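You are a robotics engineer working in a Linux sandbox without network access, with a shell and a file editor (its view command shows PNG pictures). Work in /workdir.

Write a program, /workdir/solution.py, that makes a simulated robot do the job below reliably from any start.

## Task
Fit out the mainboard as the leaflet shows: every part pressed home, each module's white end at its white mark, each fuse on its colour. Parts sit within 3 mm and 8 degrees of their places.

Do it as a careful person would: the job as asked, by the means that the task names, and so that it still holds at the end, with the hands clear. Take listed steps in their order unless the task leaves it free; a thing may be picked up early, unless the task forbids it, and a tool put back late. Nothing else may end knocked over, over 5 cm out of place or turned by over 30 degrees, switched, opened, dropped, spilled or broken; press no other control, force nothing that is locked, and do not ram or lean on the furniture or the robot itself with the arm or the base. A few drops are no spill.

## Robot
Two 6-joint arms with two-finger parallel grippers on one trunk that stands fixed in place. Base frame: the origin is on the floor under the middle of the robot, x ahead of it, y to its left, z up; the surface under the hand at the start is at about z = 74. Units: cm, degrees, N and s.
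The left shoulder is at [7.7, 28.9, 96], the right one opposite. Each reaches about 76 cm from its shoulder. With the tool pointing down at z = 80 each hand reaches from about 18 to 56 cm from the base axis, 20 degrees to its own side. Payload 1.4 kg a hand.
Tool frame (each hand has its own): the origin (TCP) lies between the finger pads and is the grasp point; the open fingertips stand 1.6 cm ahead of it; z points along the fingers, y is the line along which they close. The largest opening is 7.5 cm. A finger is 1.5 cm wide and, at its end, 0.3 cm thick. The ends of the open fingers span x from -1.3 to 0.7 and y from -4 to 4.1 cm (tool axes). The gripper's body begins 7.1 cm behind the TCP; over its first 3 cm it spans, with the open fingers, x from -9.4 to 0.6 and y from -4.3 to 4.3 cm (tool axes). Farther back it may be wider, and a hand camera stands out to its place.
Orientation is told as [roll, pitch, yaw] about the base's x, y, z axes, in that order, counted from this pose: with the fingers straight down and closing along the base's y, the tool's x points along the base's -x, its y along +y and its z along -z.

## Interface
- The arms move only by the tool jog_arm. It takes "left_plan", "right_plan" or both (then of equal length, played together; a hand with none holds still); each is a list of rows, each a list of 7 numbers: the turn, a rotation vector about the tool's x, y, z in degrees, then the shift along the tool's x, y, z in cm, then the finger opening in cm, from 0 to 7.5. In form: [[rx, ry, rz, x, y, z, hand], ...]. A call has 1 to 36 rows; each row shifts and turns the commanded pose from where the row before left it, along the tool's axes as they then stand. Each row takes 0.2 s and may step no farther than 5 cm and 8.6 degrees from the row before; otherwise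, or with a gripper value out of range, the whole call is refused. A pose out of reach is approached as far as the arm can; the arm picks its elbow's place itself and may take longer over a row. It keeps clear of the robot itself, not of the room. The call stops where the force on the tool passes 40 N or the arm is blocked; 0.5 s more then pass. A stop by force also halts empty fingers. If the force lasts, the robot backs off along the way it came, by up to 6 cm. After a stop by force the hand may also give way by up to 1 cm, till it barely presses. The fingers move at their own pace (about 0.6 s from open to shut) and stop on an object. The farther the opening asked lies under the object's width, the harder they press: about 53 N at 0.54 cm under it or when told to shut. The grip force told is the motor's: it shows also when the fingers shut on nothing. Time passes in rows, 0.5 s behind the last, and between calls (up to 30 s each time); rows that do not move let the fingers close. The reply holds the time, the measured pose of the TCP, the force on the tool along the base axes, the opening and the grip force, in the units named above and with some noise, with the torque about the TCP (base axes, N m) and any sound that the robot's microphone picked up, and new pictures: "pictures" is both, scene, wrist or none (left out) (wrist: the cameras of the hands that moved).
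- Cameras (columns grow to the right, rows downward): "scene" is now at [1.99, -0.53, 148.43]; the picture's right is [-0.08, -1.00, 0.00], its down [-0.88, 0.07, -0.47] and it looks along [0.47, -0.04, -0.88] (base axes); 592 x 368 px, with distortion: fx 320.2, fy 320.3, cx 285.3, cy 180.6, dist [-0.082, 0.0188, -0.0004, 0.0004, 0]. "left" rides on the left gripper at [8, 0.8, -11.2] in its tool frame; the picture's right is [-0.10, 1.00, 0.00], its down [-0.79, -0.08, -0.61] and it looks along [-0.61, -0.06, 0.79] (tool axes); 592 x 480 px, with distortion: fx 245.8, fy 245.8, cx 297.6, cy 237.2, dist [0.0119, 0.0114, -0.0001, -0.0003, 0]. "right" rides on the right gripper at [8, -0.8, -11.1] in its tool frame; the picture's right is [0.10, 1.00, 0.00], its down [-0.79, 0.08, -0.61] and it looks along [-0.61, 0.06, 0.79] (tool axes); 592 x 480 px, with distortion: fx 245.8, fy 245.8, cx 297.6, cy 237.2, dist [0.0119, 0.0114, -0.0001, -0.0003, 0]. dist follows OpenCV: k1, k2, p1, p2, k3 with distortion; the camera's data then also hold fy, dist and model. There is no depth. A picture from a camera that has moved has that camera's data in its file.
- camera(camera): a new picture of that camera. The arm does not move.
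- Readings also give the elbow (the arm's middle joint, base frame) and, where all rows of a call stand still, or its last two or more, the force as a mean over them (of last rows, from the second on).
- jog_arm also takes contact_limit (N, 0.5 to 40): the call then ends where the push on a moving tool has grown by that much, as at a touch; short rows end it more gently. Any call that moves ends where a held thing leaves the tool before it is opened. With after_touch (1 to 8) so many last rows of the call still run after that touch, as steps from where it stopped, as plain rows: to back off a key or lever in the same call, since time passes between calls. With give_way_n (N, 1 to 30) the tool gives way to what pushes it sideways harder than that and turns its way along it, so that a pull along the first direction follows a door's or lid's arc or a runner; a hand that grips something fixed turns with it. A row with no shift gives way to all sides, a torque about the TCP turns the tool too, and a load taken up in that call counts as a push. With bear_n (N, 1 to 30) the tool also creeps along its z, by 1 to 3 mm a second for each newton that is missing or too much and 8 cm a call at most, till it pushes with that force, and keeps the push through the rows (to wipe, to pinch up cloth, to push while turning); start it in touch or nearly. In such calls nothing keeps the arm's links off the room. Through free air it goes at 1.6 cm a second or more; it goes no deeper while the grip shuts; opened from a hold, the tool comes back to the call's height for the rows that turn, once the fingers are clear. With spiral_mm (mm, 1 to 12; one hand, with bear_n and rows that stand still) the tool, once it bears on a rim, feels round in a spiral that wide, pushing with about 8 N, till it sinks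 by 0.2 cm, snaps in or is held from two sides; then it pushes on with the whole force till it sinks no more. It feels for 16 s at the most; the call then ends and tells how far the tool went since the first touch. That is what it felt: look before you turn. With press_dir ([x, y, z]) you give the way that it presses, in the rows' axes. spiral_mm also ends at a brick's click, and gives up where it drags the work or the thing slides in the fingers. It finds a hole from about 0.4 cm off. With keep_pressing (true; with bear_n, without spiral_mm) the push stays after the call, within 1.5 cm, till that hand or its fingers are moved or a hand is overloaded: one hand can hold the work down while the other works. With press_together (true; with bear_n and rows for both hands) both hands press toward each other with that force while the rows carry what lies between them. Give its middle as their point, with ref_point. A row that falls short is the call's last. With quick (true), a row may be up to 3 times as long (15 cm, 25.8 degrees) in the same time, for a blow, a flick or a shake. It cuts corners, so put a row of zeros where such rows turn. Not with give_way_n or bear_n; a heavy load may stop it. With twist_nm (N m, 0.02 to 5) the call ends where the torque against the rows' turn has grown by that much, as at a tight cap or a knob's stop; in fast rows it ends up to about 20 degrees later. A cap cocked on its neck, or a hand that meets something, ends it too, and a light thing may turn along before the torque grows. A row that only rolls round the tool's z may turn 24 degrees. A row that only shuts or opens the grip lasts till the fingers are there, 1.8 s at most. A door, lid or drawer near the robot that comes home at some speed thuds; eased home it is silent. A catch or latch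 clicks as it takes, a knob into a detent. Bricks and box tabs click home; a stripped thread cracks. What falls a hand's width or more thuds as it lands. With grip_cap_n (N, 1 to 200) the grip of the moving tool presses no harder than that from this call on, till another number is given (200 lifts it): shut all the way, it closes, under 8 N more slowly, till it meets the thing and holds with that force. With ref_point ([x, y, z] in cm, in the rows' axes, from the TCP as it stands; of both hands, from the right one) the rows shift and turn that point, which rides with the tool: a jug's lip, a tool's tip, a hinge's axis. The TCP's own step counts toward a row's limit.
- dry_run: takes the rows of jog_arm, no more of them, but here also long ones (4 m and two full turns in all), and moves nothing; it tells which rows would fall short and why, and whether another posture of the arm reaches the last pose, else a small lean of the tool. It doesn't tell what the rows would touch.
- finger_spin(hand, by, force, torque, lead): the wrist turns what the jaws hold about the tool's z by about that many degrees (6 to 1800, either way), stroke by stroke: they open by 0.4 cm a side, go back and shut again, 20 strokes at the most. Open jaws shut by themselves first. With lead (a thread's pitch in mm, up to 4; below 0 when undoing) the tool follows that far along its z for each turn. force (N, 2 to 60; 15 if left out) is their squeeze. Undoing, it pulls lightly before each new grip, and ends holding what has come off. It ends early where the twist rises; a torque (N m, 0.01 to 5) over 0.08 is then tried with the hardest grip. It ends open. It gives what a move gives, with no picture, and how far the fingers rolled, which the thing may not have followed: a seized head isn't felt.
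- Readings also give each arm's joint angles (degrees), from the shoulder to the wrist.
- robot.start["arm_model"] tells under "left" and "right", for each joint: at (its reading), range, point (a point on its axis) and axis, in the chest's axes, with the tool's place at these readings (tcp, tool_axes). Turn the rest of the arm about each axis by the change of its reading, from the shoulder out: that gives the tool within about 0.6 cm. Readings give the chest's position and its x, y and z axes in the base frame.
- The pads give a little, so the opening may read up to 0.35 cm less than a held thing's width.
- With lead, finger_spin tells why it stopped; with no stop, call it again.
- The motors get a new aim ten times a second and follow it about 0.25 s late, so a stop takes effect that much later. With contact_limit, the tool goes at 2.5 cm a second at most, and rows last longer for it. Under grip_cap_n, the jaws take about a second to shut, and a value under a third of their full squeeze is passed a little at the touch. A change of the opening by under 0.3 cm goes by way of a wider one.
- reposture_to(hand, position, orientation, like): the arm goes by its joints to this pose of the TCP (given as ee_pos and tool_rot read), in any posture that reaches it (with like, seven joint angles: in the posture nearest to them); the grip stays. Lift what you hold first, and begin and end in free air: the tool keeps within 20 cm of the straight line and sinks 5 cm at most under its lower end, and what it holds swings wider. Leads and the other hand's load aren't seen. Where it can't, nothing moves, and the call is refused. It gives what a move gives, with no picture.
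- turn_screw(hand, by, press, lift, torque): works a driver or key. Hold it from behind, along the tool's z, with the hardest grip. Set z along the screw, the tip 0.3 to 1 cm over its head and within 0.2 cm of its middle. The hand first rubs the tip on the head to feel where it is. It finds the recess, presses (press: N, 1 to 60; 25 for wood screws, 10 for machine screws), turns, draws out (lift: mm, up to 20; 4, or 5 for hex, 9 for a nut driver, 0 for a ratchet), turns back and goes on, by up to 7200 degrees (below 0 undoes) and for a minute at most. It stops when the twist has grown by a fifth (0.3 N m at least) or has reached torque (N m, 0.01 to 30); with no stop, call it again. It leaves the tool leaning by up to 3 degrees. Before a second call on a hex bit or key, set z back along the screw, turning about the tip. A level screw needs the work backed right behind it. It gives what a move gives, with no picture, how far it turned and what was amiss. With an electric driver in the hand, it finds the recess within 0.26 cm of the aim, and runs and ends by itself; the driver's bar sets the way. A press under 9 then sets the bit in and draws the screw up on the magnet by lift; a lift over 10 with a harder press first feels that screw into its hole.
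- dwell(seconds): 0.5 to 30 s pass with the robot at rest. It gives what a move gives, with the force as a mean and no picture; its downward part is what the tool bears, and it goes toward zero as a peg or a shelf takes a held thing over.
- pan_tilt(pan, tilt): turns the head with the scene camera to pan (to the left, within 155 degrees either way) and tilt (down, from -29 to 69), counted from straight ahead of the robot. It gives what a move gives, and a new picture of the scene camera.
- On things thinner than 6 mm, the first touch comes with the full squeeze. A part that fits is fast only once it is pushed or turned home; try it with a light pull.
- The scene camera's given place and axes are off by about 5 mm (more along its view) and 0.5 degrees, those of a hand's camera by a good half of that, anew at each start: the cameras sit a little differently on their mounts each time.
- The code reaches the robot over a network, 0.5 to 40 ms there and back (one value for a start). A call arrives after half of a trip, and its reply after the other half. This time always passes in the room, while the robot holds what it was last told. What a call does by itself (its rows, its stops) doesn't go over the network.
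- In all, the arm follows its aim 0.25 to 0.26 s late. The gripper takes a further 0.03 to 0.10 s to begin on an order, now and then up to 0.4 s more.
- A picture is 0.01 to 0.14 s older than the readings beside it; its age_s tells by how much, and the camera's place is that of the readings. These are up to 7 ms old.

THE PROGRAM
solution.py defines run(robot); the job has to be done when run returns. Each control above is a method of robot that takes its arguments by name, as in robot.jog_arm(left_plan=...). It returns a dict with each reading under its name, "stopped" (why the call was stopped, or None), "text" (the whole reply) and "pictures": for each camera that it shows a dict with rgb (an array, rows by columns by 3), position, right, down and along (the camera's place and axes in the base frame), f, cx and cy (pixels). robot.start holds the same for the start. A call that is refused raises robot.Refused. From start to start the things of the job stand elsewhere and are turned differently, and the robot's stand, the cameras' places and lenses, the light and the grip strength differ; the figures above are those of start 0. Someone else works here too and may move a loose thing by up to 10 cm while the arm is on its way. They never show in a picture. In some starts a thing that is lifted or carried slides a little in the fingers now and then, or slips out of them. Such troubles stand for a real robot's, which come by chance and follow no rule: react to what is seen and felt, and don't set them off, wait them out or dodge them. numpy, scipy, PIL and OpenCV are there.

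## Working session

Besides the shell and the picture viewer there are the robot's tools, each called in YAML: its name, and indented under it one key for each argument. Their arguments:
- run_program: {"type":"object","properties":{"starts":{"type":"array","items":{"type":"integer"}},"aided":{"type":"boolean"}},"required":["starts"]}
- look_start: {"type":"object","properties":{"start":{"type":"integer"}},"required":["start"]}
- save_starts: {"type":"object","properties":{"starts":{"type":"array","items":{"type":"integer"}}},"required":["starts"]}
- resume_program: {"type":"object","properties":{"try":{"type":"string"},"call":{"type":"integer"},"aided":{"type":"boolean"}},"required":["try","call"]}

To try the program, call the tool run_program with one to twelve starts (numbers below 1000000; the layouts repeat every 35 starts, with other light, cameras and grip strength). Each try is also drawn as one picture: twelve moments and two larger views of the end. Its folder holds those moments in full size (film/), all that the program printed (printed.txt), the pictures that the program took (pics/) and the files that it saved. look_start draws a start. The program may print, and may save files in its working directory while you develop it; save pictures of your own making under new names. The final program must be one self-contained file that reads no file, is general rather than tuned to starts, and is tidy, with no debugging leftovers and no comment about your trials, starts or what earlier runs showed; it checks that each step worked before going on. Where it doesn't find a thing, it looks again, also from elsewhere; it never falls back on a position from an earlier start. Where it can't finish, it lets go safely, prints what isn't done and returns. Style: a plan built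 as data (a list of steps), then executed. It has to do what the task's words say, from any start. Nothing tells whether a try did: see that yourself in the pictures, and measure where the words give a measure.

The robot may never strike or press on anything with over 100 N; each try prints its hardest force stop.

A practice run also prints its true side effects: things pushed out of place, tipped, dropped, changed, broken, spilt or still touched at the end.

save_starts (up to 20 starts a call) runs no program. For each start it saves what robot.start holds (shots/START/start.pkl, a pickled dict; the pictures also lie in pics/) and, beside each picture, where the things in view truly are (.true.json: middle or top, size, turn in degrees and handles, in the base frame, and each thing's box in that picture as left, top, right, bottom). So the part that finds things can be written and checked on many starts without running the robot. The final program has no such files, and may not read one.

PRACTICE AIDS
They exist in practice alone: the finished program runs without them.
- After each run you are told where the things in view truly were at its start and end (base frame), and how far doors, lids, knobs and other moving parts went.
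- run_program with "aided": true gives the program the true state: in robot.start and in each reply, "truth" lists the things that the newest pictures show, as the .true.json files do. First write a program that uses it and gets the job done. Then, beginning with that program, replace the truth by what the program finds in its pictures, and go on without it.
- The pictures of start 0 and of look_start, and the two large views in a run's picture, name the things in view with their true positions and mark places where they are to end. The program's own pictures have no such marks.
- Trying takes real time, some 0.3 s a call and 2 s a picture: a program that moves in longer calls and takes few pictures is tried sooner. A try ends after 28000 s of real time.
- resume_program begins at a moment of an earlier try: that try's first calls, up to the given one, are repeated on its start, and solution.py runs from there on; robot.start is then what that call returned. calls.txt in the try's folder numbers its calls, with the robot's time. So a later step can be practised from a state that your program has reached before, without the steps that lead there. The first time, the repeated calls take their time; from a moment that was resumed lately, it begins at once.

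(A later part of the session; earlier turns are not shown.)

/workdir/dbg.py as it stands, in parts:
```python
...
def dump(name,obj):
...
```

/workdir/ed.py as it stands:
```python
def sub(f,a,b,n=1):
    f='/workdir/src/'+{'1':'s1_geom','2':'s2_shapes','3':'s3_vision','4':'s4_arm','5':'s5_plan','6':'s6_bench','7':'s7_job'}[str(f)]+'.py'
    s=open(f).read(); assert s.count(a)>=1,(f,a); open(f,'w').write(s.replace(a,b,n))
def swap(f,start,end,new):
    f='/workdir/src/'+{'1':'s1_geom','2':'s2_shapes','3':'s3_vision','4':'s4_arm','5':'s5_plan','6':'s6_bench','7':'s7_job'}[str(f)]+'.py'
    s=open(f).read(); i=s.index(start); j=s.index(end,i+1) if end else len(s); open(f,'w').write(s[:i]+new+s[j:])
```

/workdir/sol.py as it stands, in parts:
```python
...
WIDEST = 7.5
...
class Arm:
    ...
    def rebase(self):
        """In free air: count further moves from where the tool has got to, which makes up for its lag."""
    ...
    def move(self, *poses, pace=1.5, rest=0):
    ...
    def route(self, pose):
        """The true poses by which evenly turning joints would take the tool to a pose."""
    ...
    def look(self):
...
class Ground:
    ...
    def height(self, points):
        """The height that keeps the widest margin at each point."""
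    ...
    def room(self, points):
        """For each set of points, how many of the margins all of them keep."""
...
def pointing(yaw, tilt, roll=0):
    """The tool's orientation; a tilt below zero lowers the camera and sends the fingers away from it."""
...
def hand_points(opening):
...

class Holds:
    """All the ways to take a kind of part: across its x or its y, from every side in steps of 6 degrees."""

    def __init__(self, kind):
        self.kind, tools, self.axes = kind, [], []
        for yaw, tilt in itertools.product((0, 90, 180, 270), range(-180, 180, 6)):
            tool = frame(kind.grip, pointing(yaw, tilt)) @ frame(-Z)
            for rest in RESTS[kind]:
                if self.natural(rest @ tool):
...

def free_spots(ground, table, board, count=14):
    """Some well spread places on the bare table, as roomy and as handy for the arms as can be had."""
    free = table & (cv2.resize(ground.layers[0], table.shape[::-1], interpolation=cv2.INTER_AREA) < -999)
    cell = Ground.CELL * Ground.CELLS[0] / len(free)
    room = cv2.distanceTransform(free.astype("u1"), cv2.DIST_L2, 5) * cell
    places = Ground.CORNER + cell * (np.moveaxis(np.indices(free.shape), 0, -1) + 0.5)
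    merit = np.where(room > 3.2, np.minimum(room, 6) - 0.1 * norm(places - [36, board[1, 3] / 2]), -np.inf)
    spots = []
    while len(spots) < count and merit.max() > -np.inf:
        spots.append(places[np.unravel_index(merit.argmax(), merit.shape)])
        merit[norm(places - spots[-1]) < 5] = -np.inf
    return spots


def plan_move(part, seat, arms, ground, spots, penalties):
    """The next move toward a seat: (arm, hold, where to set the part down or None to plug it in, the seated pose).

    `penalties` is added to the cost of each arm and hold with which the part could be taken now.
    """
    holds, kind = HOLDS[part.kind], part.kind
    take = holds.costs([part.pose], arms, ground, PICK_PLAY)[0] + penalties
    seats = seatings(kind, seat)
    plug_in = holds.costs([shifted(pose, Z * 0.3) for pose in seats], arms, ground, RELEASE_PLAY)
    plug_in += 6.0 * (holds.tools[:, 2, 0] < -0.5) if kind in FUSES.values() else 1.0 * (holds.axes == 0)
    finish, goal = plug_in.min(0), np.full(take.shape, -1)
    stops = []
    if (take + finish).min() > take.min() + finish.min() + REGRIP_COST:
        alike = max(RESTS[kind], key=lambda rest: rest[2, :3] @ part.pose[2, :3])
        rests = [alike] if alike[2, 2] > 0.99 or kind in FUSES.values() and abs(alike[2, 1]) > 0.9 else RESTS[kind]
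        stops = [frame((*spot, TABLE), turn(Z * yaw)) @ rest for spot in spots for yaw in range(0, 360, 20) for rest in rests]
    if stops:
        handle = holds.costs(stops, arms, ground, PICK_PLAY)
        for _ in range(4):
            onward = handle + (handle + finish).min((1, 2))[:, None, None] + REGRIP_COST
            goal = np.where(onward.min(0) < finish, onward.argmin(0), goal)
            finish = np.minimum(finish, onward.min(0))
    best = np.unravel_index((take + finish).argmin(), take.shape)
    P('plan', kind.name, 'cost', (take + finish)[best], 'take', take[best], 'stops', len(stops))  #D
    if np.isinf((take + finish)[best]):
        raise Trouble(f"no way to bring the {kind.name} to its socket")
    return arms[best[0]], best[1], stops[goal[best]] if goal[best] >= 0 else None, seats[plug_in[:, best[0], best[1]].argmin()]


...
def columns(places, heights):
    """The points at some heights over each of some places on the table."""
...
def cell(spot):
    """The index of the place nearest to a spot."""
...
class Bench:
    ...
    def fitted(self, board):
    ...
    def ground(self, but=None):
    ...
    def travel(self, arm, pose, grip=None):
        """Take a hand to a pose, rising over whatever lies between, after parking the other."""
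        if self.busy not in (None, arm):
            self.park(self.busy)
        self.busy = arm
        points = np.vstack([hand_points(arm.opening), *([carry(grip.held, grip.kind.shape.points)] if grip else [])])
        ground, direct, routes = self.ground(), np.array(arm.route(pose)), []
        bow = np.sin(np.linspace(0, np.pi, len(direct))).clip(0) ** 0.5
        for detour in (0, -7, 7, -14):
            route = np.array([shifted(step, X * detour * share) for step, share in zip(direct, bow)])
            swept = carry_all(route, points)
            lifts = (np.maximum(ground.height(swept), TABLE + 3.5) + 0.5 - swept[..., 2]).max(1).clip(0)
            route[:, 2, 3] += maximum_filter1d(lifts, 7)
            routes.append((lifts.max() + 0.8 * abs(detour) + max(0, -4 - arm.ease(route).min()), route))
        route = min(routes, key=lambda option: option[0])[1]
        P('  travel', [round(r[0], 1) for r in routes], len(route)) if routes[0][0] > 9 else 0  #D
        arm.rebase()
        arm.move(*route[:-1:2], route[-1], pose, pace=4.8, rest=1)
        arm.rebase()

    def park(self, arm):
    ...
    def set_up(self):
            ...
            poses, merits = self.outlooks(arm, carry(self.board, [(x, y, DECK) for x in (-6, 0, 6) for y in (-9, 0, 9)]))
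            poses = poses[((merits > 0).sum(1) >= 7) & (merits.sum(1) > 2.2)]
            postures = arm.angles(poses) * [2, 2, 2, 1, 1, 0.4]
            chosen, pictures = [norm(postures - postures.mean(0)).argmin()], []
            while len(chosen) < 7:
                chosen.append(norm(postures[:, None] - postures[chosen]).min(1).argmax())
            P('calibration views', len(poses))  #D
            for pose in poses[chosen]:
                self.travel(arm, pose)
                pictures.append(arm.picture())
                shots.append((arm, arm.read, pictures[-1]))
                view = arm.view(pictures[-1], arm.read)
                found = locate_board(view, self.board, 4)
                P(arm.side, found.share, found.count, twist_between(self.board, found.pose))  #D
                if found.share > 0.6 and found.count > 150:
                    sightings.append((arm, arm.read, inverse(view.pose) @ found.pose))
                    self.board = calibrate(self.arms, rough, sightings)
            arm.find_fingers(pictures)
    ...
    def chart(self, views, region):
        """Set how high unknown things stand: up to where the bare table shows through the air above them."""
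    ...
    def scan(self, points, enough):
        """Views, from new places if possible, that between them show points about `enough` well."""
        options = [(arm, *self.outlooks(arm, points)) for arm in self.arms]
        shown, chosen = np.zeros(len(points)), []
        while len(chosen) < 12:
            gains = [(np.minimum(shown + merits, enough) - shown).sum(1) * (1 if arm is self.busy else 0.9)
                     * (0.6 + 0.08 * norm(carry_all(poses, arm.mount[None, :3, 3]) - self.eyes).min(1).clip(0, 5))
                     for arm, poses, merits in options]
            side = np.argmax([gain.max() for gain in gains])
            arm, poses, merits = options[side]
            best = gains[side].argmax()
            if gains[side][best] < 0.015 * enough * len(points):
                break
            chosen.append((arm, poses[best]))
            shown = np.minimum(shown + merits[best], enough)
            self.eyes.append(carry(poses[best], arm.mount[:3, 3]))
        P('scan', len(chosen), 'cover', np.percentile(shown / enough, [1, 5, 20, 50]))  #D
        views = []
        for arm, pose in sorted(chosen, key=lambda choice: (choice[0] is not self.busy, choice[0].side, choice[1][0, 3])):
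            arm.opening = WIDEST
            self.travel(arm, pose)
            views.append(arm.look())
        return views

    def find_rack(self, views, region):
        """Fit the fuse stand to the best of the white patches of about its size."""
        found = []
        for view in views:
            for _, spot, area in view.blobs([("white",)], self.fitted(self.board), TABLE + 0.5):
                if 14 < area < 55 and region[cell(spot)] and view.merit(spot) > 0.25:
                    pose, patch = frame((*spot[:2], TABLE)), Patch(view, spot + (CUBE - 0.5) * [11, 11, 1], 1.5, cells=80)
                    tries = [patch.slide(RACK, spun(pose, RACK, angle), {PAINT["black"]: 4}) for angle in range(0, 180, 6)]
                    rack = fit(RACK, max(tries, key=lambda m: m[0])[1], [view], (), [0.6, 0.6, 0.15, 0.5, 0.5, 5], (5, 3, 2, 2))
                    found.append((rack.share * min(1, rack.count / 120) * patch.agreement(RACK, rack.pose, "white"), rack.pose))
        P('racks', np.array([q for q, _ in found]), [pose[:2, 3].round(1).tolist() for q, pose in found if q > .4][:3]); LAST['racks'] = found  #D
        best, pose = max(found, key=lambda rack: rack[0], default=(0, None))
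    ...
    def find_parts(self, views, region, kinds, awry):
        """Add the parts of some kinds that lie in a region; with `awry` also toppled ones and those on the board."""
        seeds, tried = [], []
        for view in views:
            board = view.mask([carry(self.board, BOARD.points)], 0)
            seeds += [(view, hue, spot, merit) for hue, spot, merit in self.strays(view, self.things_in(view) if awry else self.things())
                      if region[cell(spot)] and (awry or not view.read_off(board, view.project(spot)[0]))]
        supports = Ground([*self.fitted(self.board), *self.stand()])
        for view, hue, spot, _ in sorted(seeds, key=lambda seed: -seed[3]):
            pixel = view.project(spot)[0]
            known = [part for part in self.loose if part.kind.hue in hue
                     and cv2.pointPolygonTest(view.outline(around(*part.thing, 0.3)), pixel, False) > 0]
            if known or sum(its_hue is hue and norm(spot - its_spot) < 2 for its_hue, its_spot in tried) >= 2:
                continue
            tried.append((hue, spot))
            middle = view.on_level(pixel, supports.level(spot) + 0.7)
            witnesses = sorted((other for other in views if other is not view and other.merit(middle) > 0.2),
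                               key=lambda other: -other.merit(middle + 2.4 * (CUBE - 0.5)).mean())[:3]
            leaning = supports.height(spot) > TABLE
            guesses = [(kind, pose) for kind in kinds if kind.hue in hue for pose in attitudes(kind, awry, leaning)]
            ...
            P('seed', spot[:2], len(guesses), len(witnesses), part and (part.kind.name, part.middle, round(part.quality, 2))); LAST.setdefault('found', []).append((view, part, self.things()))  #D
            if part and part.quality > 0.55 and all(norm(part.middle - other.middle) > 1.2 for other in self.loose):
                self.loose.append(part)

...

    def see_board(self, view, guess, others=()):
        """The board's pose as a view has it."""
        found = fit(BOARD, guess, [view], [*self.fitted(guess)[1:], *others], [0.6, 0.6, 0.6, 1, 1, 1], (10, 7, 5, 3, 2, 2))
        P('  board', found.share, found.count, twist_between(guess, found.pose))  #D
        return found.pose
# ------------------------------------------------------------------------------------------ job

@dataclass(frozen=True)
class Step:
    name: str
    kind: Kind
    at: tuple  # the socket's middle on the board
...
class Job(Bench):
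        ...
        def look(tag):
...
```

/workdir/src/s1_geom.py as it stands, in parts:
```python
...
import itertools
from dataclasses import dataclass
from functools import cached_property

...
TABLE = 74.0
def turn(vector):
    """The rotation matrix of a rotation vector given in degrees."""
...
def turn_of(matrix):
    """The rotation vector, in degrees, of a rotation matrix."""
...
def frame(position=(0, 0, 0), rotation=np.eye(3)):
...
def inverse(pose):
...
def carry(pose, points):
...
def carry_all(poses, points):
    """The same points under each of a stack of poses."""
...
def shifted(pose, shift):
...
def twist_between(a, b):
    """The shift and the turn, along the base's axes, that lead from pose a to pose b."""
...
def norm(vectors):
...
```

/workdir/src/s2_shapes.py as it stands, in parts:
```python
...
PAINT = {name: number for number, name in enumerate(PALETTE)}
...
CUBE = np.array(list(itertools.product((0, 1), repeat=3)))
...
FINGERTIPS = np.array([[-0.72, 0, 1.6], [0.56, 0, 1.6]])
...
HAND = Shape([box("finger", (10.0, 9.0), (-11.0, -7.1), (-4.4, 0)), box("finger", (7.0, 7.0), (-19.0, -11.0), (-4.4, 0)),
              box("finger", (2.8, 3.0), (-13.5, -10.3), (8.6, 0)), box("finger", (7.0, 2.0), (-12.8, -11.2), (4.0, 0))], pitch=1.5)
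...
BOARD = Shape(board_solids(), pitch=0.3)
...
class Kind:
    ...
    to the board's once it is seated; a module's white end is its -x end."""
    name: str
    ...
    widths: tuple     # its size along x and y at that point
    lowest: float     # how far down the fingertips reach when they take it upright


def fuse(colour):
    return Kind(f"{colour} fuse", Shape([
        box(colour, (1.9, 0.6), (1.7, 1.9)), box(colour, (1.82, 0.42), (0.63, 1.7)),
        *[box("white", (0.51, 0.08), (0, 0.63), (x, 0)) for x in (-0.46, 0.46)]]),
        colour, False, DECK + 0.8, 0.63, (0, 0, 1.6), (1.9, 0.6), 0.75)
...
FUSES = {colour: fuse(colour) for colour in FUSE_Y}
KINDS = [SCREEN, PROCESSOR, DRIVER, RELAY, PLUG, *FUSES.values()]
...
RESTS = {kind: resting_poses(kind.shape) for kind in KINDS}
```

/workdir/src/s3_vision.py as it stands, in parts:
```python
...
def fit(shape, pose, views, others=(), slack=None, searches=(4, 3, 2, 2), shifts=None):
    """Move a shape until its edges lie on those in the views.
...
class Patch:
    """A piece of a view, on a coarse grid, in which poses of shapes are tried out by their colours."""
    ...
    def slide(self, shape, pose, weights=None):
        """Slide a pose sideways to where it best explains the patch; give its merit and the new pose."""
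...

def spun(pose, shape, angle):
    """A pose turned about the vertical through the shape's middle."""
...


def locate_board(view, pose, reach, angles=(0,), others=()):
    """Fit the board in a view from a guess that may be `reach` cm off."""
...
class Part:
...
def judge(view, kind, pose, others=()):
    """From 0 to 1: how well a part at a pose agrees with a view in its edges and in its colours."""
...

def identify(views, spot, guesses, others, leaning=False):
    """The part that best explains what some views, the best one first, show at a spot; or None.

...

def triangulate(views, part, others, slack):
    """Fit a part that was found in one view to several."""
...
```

View /workdir/v/a.png

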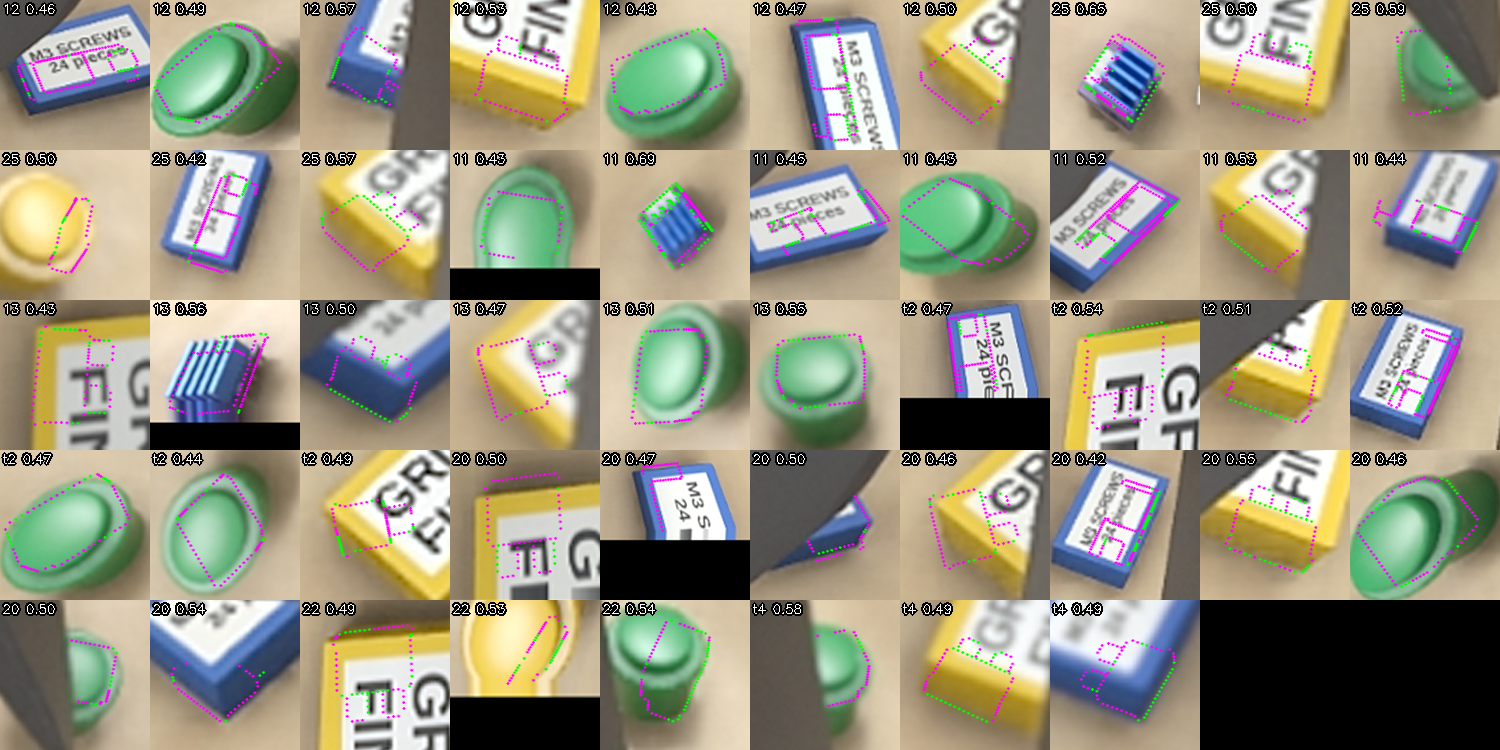

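```bash
cd /workdir; cat > e.py <<'EOF'
from ed import *
swap(3,"def identify(views","def triangulate(",'''def identify(views, spot, guesses, others, leaning, reach=1.3):
    """The part that best explains what some views, the best one first, show within reach of a spot; or None.

    The guesses are pairs of a kind and a pose over the origin, which stands for the spot.
    """
    def tried_out(kind, pose):
        pose = fit(kind.shape, pose, views[:1], others, slack, (4, 3, 2)).pose
        return Part(kind, pose, judge(views[0], kind, pose, others))

    half = max(kind.shape.radius for kind, _ in guesses) + 0.2
    patch = Patch(views[0], spot + (CUBE - [0.5, 0.5, 0]) * [1.7 * half, 1.7 * half, 2.2], reach, others)
    ranked = sorted(((*patch.slide(kind.shape, shifted(pose, spot), {PAINT["white"]: 2}), kind) for kind, pose in guesses),
                    key=lambda guess: -guess[0])
    slack, tried, parts = [0.6, 0.6, 0.6, 12, 12, 12] if leaning else [0.6, 0.6, 0.15, 1, 1, 10], [], []
    for merit, pose, kind in ranked:
        if merit <= 0.65 * max(ranked[0][0], 0) or len(tried) == (14 if leaning else 7):
            break
        if not any(kind is other and norm(turn_of(inverse(pose) @ its_pose)) < 20 for other, its_pose in tried):
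            tried.append((kind, pose))
            parts.append(tried_out(kind, pose))
    parts.sort(key=lambda part: -part.quality)
    parts = [part for part in parts[:4] if part.quality > 0.8 * parts[0].quality]
    parts += [tried_out(part.kind, part.pose @ part.kind.reversal) for part in parts[:1] if part.kind.keyed]
    if len(views) > 1:
        parts = [triangulate(views, part, others, slack) for part in parts]
    LAST['options'] = [(round(p.quality, 2), np.round(turn_of(p.pose)).tolist()) for p in parts]  #D
    return max(parts, key=lambda part: part.quality + 0.04 * upright(part.pose), default=None)


''')
sub(3,'''def spun(pose, shape, angle):''','''def upright(pose):
    return pose[2, 2] > 0.97


def spun(pose, shape, angle):''')
sub(2,'''    lowest: float     # how far down the fingertips reach when they take it upright
''','''    lowest: float     # how far down the fingertips reach when they take it upright

    @property
    def reversal(self):
        """The half turn that swaps its ends."""
        return frame(self.grip, turn(Z * 180)) @ frame(-np.array(self.grip))
''')
swap(5,"class Holds:","def free_spots(",'''def awkwardness(tools, opening, arms, ground):
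    """For each arm and each of a stack of tool poses: how awkward it is; infinite where it can't be."""
    costs, ease = np.full((len(arms), len(tools)), np.inf), np.array([arm.ease(tools) for arm in arms])
    reached = ease.max(0) > 0
    tools, ease = tools[reached], ease[:, reached]
    crowding = np.array([np.inf, 3, 1, 0.4, 0.1, 0])[ground.room(carry_all(tools, hand_points(opening)))]
    crowding += 3 * (TABLE + 1 - carry_all(tools, HAND.points)[..., 2].min(1)).clip(0)
    lean = np.degrees(np.arccos(np.clip(-tools[:, 2, 2], -1, 1)))
    cost = crowding + (lean / 45) ** 2 + 6 * abs(tools[:, 2, 1]) + 1.5 * np.exp(-np.maximum(ease, 0) / 4)
    costs[:, reached] = np.where(ease > 0, cost, np.inf)
    return costs


def natural(tools):
    """Whether the fingers close about level and come from above."""
    tilt = np.degrees(np.arctan2(tools[..., 2, 0], -tools[..., 2, 2]))
    return (abs(tools[..., 2, 1]) < 0.42) & (tilt > -49.5) & (tilt < 43.5)


class Holds:
    """All the ways to take a kind of part: across its x or its y, from every side in steps of 6 degrees."""

    def __init__(self, kind):
        self.kind, tools, self.axes = kind, [], []
        for yaw, tilt in itertools.product((0, 90, 180, 270), range(-180, 180, 6)):
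            tool = frame(kind.grip, pointing(yaw, tilt)) @ frame(-Z)
            for rest in RESTS[kind]:
                if natural(rest @ tool):
                    short = (kind.lowest if upright(rest) else 0.02) - carry(rest @ tool, FINGERTIPS)[:, 2].min()
                    tool = shifted(tool, rest[2, :3] * (short if upright(rest) else max(short, 0)))
            if kind in FUSES.values() and abs(tilt) < 50:
                tool = shifted(tool, Z * max(0, kind.lowest - carry(tool, FINGERTIPS)[:, 2].min()))
            tools.append(tool)
            self.axes.append(1 - yaw // 90 % 2)
        self.tools, self.axes = np.array(tools), np.array(self.axes)

    def costs(self, poses, arms, ground, play):
        """How awkward each hold is for each arm at each pose of the part, with the fingers `play` cm off it."""
        tools = np.asarray(poses)[:, None] @ self.tools
        costs = np.full((len(poses), len(arms), len(self.tools)), np.inf)
        for axis in (0, 1):
            where = np.nonzero(natural(tools) & (self.axes == axis))
            costs[where[0], :, where[1]] = awkwardness(tools[where], self.kind.widths[axis] + 2 * play, arms, ground).T
        return costs

    def like(self, hold):
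        """From 0 to 1: how nearly each hold comes from the same side as a given one."""
        return np.exp((self.tools[:, :3, :3] * self.tools[hold, :3, :3]).sum((1, 2)) * 8 - 24)


@dataclass(frozen=True)
class Style:
    """A way to come at a part."""
    play: float  # how far each open finger stands off it
    skew: float  # the angle by which the closing fingers turn it on the table
    cost: float


@dataclass
class Move:
    arm: Arm
    hold: int
    style: Style
    stop: np.ndarray  # where to set the part down for another grip; None if it goes straight in
    seat: np.ndarray


HOLDS = {kind: Holds(kind) for kind in KINDS}
STYLES = [Style(0.8, 0, 0), Style(0.5, 0, 1.2), Style(0.28, 0, 3),
          *[Style(play, side * skew, cost) for play, skew, cost in ((0.9, 12, 4), (1.2, 24, 6), (1.4, 36, 8)) for side in (-1, 1)]]
RELEASE_PLAY, REGRIP_COST = 0.35, 2.5


def seatings(kind, seat):
    """The poses in which a part counts as seated."""
    return [seat] if kind.keyed else [seat, seat @ kind.reversal]


''')
swap(5,"def plan_move(",None,'''def stopovers(rests, spots):
    return np.reshape([frame((*spot, TABLE), turn(Z * yaw)) @ rest for spot in spots for yaw in range(0, 360, 20) for rest in rests], (-1, 4, 4))


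def plan_move(part, seat, arms, ground, spots, penalties):
    """The next move of a part toward its seat, or None; `penalties` adds to the cost of each arm and hold."""
    kind, holds, seats = part.kind, HOLDS[part.kind], seatings(part.kind, seat)
    takes = np.array([holds.costs([spun(part.pose, kind.shape, style.skew)], arms, ground, style.play)[0] + style.cost
                      for style in STYLES]) + penalties
    plug_in = holds.costs([shifted(pose, Z * 0.3) for pose in seats], arms, ground, RELEASE_PLAY)
    plug_in += 6.0 * (holds.tools[:, 2, 0] < -0.5) if kind in FUSES.values() else 1.0 * (holds.axes == 0)
    take, finish, goal = takes.min(0), plug_in.min(0), np.full(penalties.shape, -1)
    alike = max(RESTS[kind], key=lambda rest: rest[2, :3] @ part.pose[2, :3])
    doubt = 0 if upright(part.pose) or ground.height(part.middle) < TABLE else 5
    if (take + finish).min() + doubt > take.min() + finish.min() + REGRIP_COST:
        stops = stopovers([alike] if upright(alike) or kind in FUSES.values() and abs(alike[2, 1]) > 0.9 else RESTS[kind], spots)
        handle, best = holds.costs(stops, arms, ground, STYLES[0].play) + penalties, finish
        for _ in range(4 if spots else 0):
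            onward = handle + (handle + best).min((1, 2))[:, None, None] + REGRIP_COST
            best = np.minimum(best, onward.min(0))
            goal = np.where(onward.min(0) < plug_in.min(0) + doubt, onward.argmin(0), -1)
            finish = np.minimum(plug_in.min(0) + doubt, onward.min(0))
    side, hold = np.unravel_index((take + finish).argmin(), take.shape)
    P('plan', kind.name, 'cost', (take + finish)[side, hold], 'take', take[side, hold])  #D
    if np.isinf((take + finish)[side, hold]):
        return None
    return Move(arms[side], hold, STYLES[takes[:, side, hold].argmin()], stops[goal[side, hold]] if goal[side, hold] >= 0 else None,
                seats[plug_in[:, side, hold].argmin()])


''')
sub(6,'''            views.append(arm.look())
        return views
''','''            views.append(arm.look())
        return views

    def survey(self, centre, radius, kinds, awry=True, views=()):
        """Find anew what lies within a radius of a point."""
        region = self.extent & (norm(self.PLACES - centre[:2]) < radius)
        stride, enough = (5, 0.8) if radius > 15 else (3, 2.4)
        views = [*views, *self.scan(columns(self.PLACES[::stride, ::stride][region[::stride, ::stride]], [1])[:, 0], enough)]
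        self.loose = [part for part in self.loose if part.kind not in kinds or not region[cell(part.middle)]]
        dump('survey', (views, [], self.board, self.extent, self.clutter, [(a.errors, a.mount, a.given_mount) for a in self.arms], centre, radius, [(s, p) for s, p in self.seated], self.rack, [(p.kind.name, p.pose) for p in self.loose]))  #D
        self.find_rack(views, region)
        self.find_parts(views, region, kinds, awry)
        self.chart(views, region)
''')
sub(6,"part.quality > 0.55 and","part.quality > 0.6 and")
swap(6,"    def see_board(self",None,'''    def see_board(self, view, guess, others=()):
        """The board's pose as a view has it."""
        others = [*self.fitted(guess)[1:], *others]
        found = fit(BOARD, guess, [view], others, [0.6, 0.6, 0.6, 1, 1, 1], (10, 7, 5, 3, 2, 2))
        if found.share < 0.55 and found.count > 40:
            found = max(found, locate_board(view, guess, 1.8, others=others), key=lambda option: option.share)
        P('  board', found.share, found.count, twist_between(guess, found.pose))  #D
        return found.pose


''')
sub(6,'''        arm.move(*route[:-1:2], route[-1], pose, pace=4.8, rest=1)
        arm.rebase()
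''','''        arm.move(*route[:-1:2], route[-1], pose, pace=3 if grip else 4.8, rest=1)
        arm.rebase()

    def glide(self, arm, pose):
        """Travel to a pose to look from, for which coming near is good enough."""
        arm.opening = WIDEST
        with suppress(Stopped):
            self.travel(arm, pose)
''')
sub(6,'''            arm.opening = WIDEST
            self.travel(arm, pose)
            views.append''','''            self.glide(arm, pose)
            views.append''')
sub(6,'''                self.travel(arm, pose)
                pictures.append''','''                self.glide(arm, pose)
                pictures.append''')
sub(1,"from dataclasses import dataclass\n","from contextlib import suppress\nfrom dataclasses import dataclass\n")
EOF
python3 e.py; grep -h "over\b\|felt\|ready\|held\|board" runs/020_start0/out.txt | cut -c1-150 | awk '{print $2,$3,$4,$5}' | sort | awk '{k=$1; a[k]=a[k]" "$2"/"$3} END{for(k in a) print k,substr(a[k],1,700)}'; grep -h "peck\|push\|seated\|=====" runs/020_start0/out.txt | cut -c1-170 | head -70
```

```text
over  0.61/43 0.64/9 0.84/53 0.91/110 0.93/65 0.94/132 0.94/33 0.99/71 1.00/70
ready  0.81/57 0.84/59 0.88/95 0.94/137 1.00/72
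board  0.72/365 0.72/374 0.73/333 0.74/369 0.75/433 0.76/409 0.77/511 0.77/612 0.78/424 0.78/604 0.79/600 0.79/608 0.80/652 0.80/715 0.80/735 0.80/761 0.81/628 0.81/680 0.81/725 0.81/738 0.81/756 0.82/726 0.83/601 0.83/601 0.83/656 0.84/597 0.84/669 0.84/730 0.84/874 0.84/877 0.85/598 0.86/645 0.86/714 0.86/724 0.86/816 0.87/746
felt  0.47/7 0.47/9 0.52/33 0.53/40 0.61/43 0.61/45 0.97/34
held  0.04/3 0.09/0.93 0.27/0.29 0.28/0.31 0.30/0.28 0.32/0.94 0.38/0.39 0.41/0.55 0.44/0.47 0.48/0.40 0.49/0.59 0.49/17 0.50/0.60 0.50/0.85 0.60/0.63 0.61/0.79 0.63/0.63 0.65/0.94 0.66/0.97 0.68/0.67 0.70/0.75 0.75/0.77 0.77/0.77 0.77/0.79 0.79/0.85 0.81/86 0.88/0.90 0.88/0.92 0.88/112 0.88/29 0.88/51 0.89/0.89 0.89/50 0.89/51 0.90/0.90 0.97/0.93 1.00/1.00 1.00/1.00 1.00/48
[0] ===== driver module 4 right axis 1 tilt 0.00 [29.78  4.92 75.13] stop None
[13] peck off [-0.2  -0.61  0.04 -0.53  0.87 -0.15] F 4.00 ('driver module', [49.2, -14.1, 76.5], -90.0, 0)
[15] peck off [ 0.11 -0.36  0.29 -0.29  0.03 -0.23] F 5.50 ('driver module', [49.4, -13.8, 76.8], -90.0, 1)
[17] peck off [ 0.24 -0.06  0.86 -0.05 -0.23  0.13] F 6.40 ('driver module', [49.6, -13.6, 77.4], -90.0, 2)
[19] peck off [-0.15 -0.01  0.64  0.19  0.13 -0.13] F 5.90 ('driver module', [49.2, -13.5, 77.1], -90.0, 1)
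[21] push off [-0.14 -0.01  0.2   0.23  0.1  -0.1 ] F 20.80 ('driver module', [49.2, -13.5, 76.7], -90.0, 1)
[26] seated? 0.72 119 [ 0.01 -0.01  0.03 -0.79 -0.52  0.94] ('driver module', [49.2, -13.5, 76.7], -90.0, 2)
[26] ===== driver module 3 right axis 0 tilt 0.00 [32.45 -1.08 75.13] stop None
[39] peck off [-0.22 -0.06  0.85  0.    0.28 -0.21] F 6.60 ('driver module', [49.0, -9.4, 77.4], -90.0, 0)
[41] peck off [-0.   -0.12  0.63 -0.23  0.18  0.23] F 5.90 ('driver module', [49.2, -9.5, 77.2], -90.0, 0)
[43] push off [-0.01 -0.13  0.22 -1.08 -0.19  0.3 ] F 21.80 ('driver module', [49.2, -9.5, 76.7], -90.0, 0)
[48] seated? 0.63 71 [-0.05 -0.03  0.07 -0.92  2.42  0.93] ('driver module', [49.2, -9.5, 76.7], -90.0, 0)
[48] ===== relay 1 right axis 1 tilt 0.00 [ 47.21 -31.07  75.08] stop None
[61] peck off [ 0.07  0.01  0.38 -0.15 -0.25 -0.07] F 5.40 ('blue relay', [45.7, -10.0, 77.2], 90.0, 2)
[63] push off [ 0.11  0.01 -0.12 -0.1  -0.33 -0.13] F 19.90 ('blue relay', [45.7, -10.0, 76.7], 90.0, 2)
[68] seated? 0.78 56 [-0.04  0.    0.09 -0.17  1.75  0.12] ('blue relay', [45.7, -10.0, 76.7], 90.0, 1)
[68] ===== terminal plug 4 right axis 1 tilt -6.00 [30.33  8.81 75.  ] stop None
[81] peck off [0.05 0.02 0.44 0.12 0.17 0.  ] F 3.10 ('terminal plug', [53.5, -13.5, 77.2], -90.0, 1)
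[83] push off [ 0.04 -0.   -0.13  0.09  0.11 -0.16] F 21.10 ('terminal plug', [53.5, -13.5, 76.6], -90.0, 1)
[88] seated? 0.94 32 [-0.    0.   -0.01  0.02  0.15 -0.06] ('terminal plug', [53.5, -13.5, 76.6], -90.0, 1)
[88] ===== terminal plug 3 right axis 1 tilt -12.00 [ 25.59 -28.74  75.  ] stop None
[101] peck off [ 0.06 -0.01  0.47 -0.32  0.34 -0.34] F 5.90 ('terminal plug', [53.5, -9.5, 77.2], -90.0, 1)
[103] push off [ 0.06 -0.02 -0.12 -0.3   0.3  -0.31] F 20.60 ('terminal plug', [53.5, -9.5, 76.6], -90.0, 1)
[108] seated? 0.80 37 [-0.    0.01  0.42  1.36  0.22  0.31] ('terminal plug', [53.5, -9.5, 76.6], -90.0, 1)
[108] ===== red fuse left axis 0 tilt 19.19 [24.56  1.82 74.24] stop [31.07  6.14]
[125] ===== red fuse right axis 0 tilt -43.19 [30.66  5.21 74.24] stop None
[141] peck off [ 0.46 -0.05  0.89  4.   -0.25 -0.24] F 6.40 ('red fuse', [44.4, -13.9, 77.2], 89.0, 4)
[143] peck off [ 0.3  -0.28  0.88 -1.18 -0.35 -0.39] F 6.40 ('red fuse', [44.3, -14.1, 77.2], 89.0, 2)
[145] peck off [ 0.02 -0.02  0.67  0.48 -0.14 -0.19] F 4.90 ('red fuse', [44.0, -13.9, 77.0], 89.0, 2)
[147] push off [-0.    0.16  0.26  1.61 -0.31 -0.01] F 16.00 ('red fuse', [44.0, -13.9, 76.5], 89.0, 3)
[149] peck off [ 0.02  0.15  0.7  -0.74 -0.05 -0.12] F 3.30 ('red fuse', [44.0, -13.8, 77.0], 89.0, 4)
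[151] push off [-0.    0.12  0.25 -1.34 -0.47  0.6 ] F 19.50 ('red fuse', [44.0, -13.9, 76.5], 90.0, 4)
[156] seated? 1.00 14 [-0.   -0.02  0.09 -1.69  0.03  0.12] ('red fuse', [43.9, -13.9, 76.6], 90.0, 0)
[156] ===== blue fuse right axis 0 tilt -43.19 [ 34.64 -14.38  74.24] stop None
[173] peck off [ 0.06  0.02  0.36  3.19  0.83 -0.71] F 4.40 ('blue fuse', [44.1, -16.2, 76.9], 89.0, 3)
[175] push off [-0.01  0.03 -0.05  1.68  0.89 -0.43] F 18.70 ('blue fuse', [44.0, -16.2, 76.5], 89.0, 2)
[180] seated? 0.79 19 [ 0.    0.09  0.59  5.21 -0.26  0.11] ('blue fuse', [44.0, -16.2, 76.5], 89.0, 0)
[180] ===== yellow fuse right axis 0 tilt -1.19 [26.81 -2.07 74.24] stop [ 45.86 -27.98]
```

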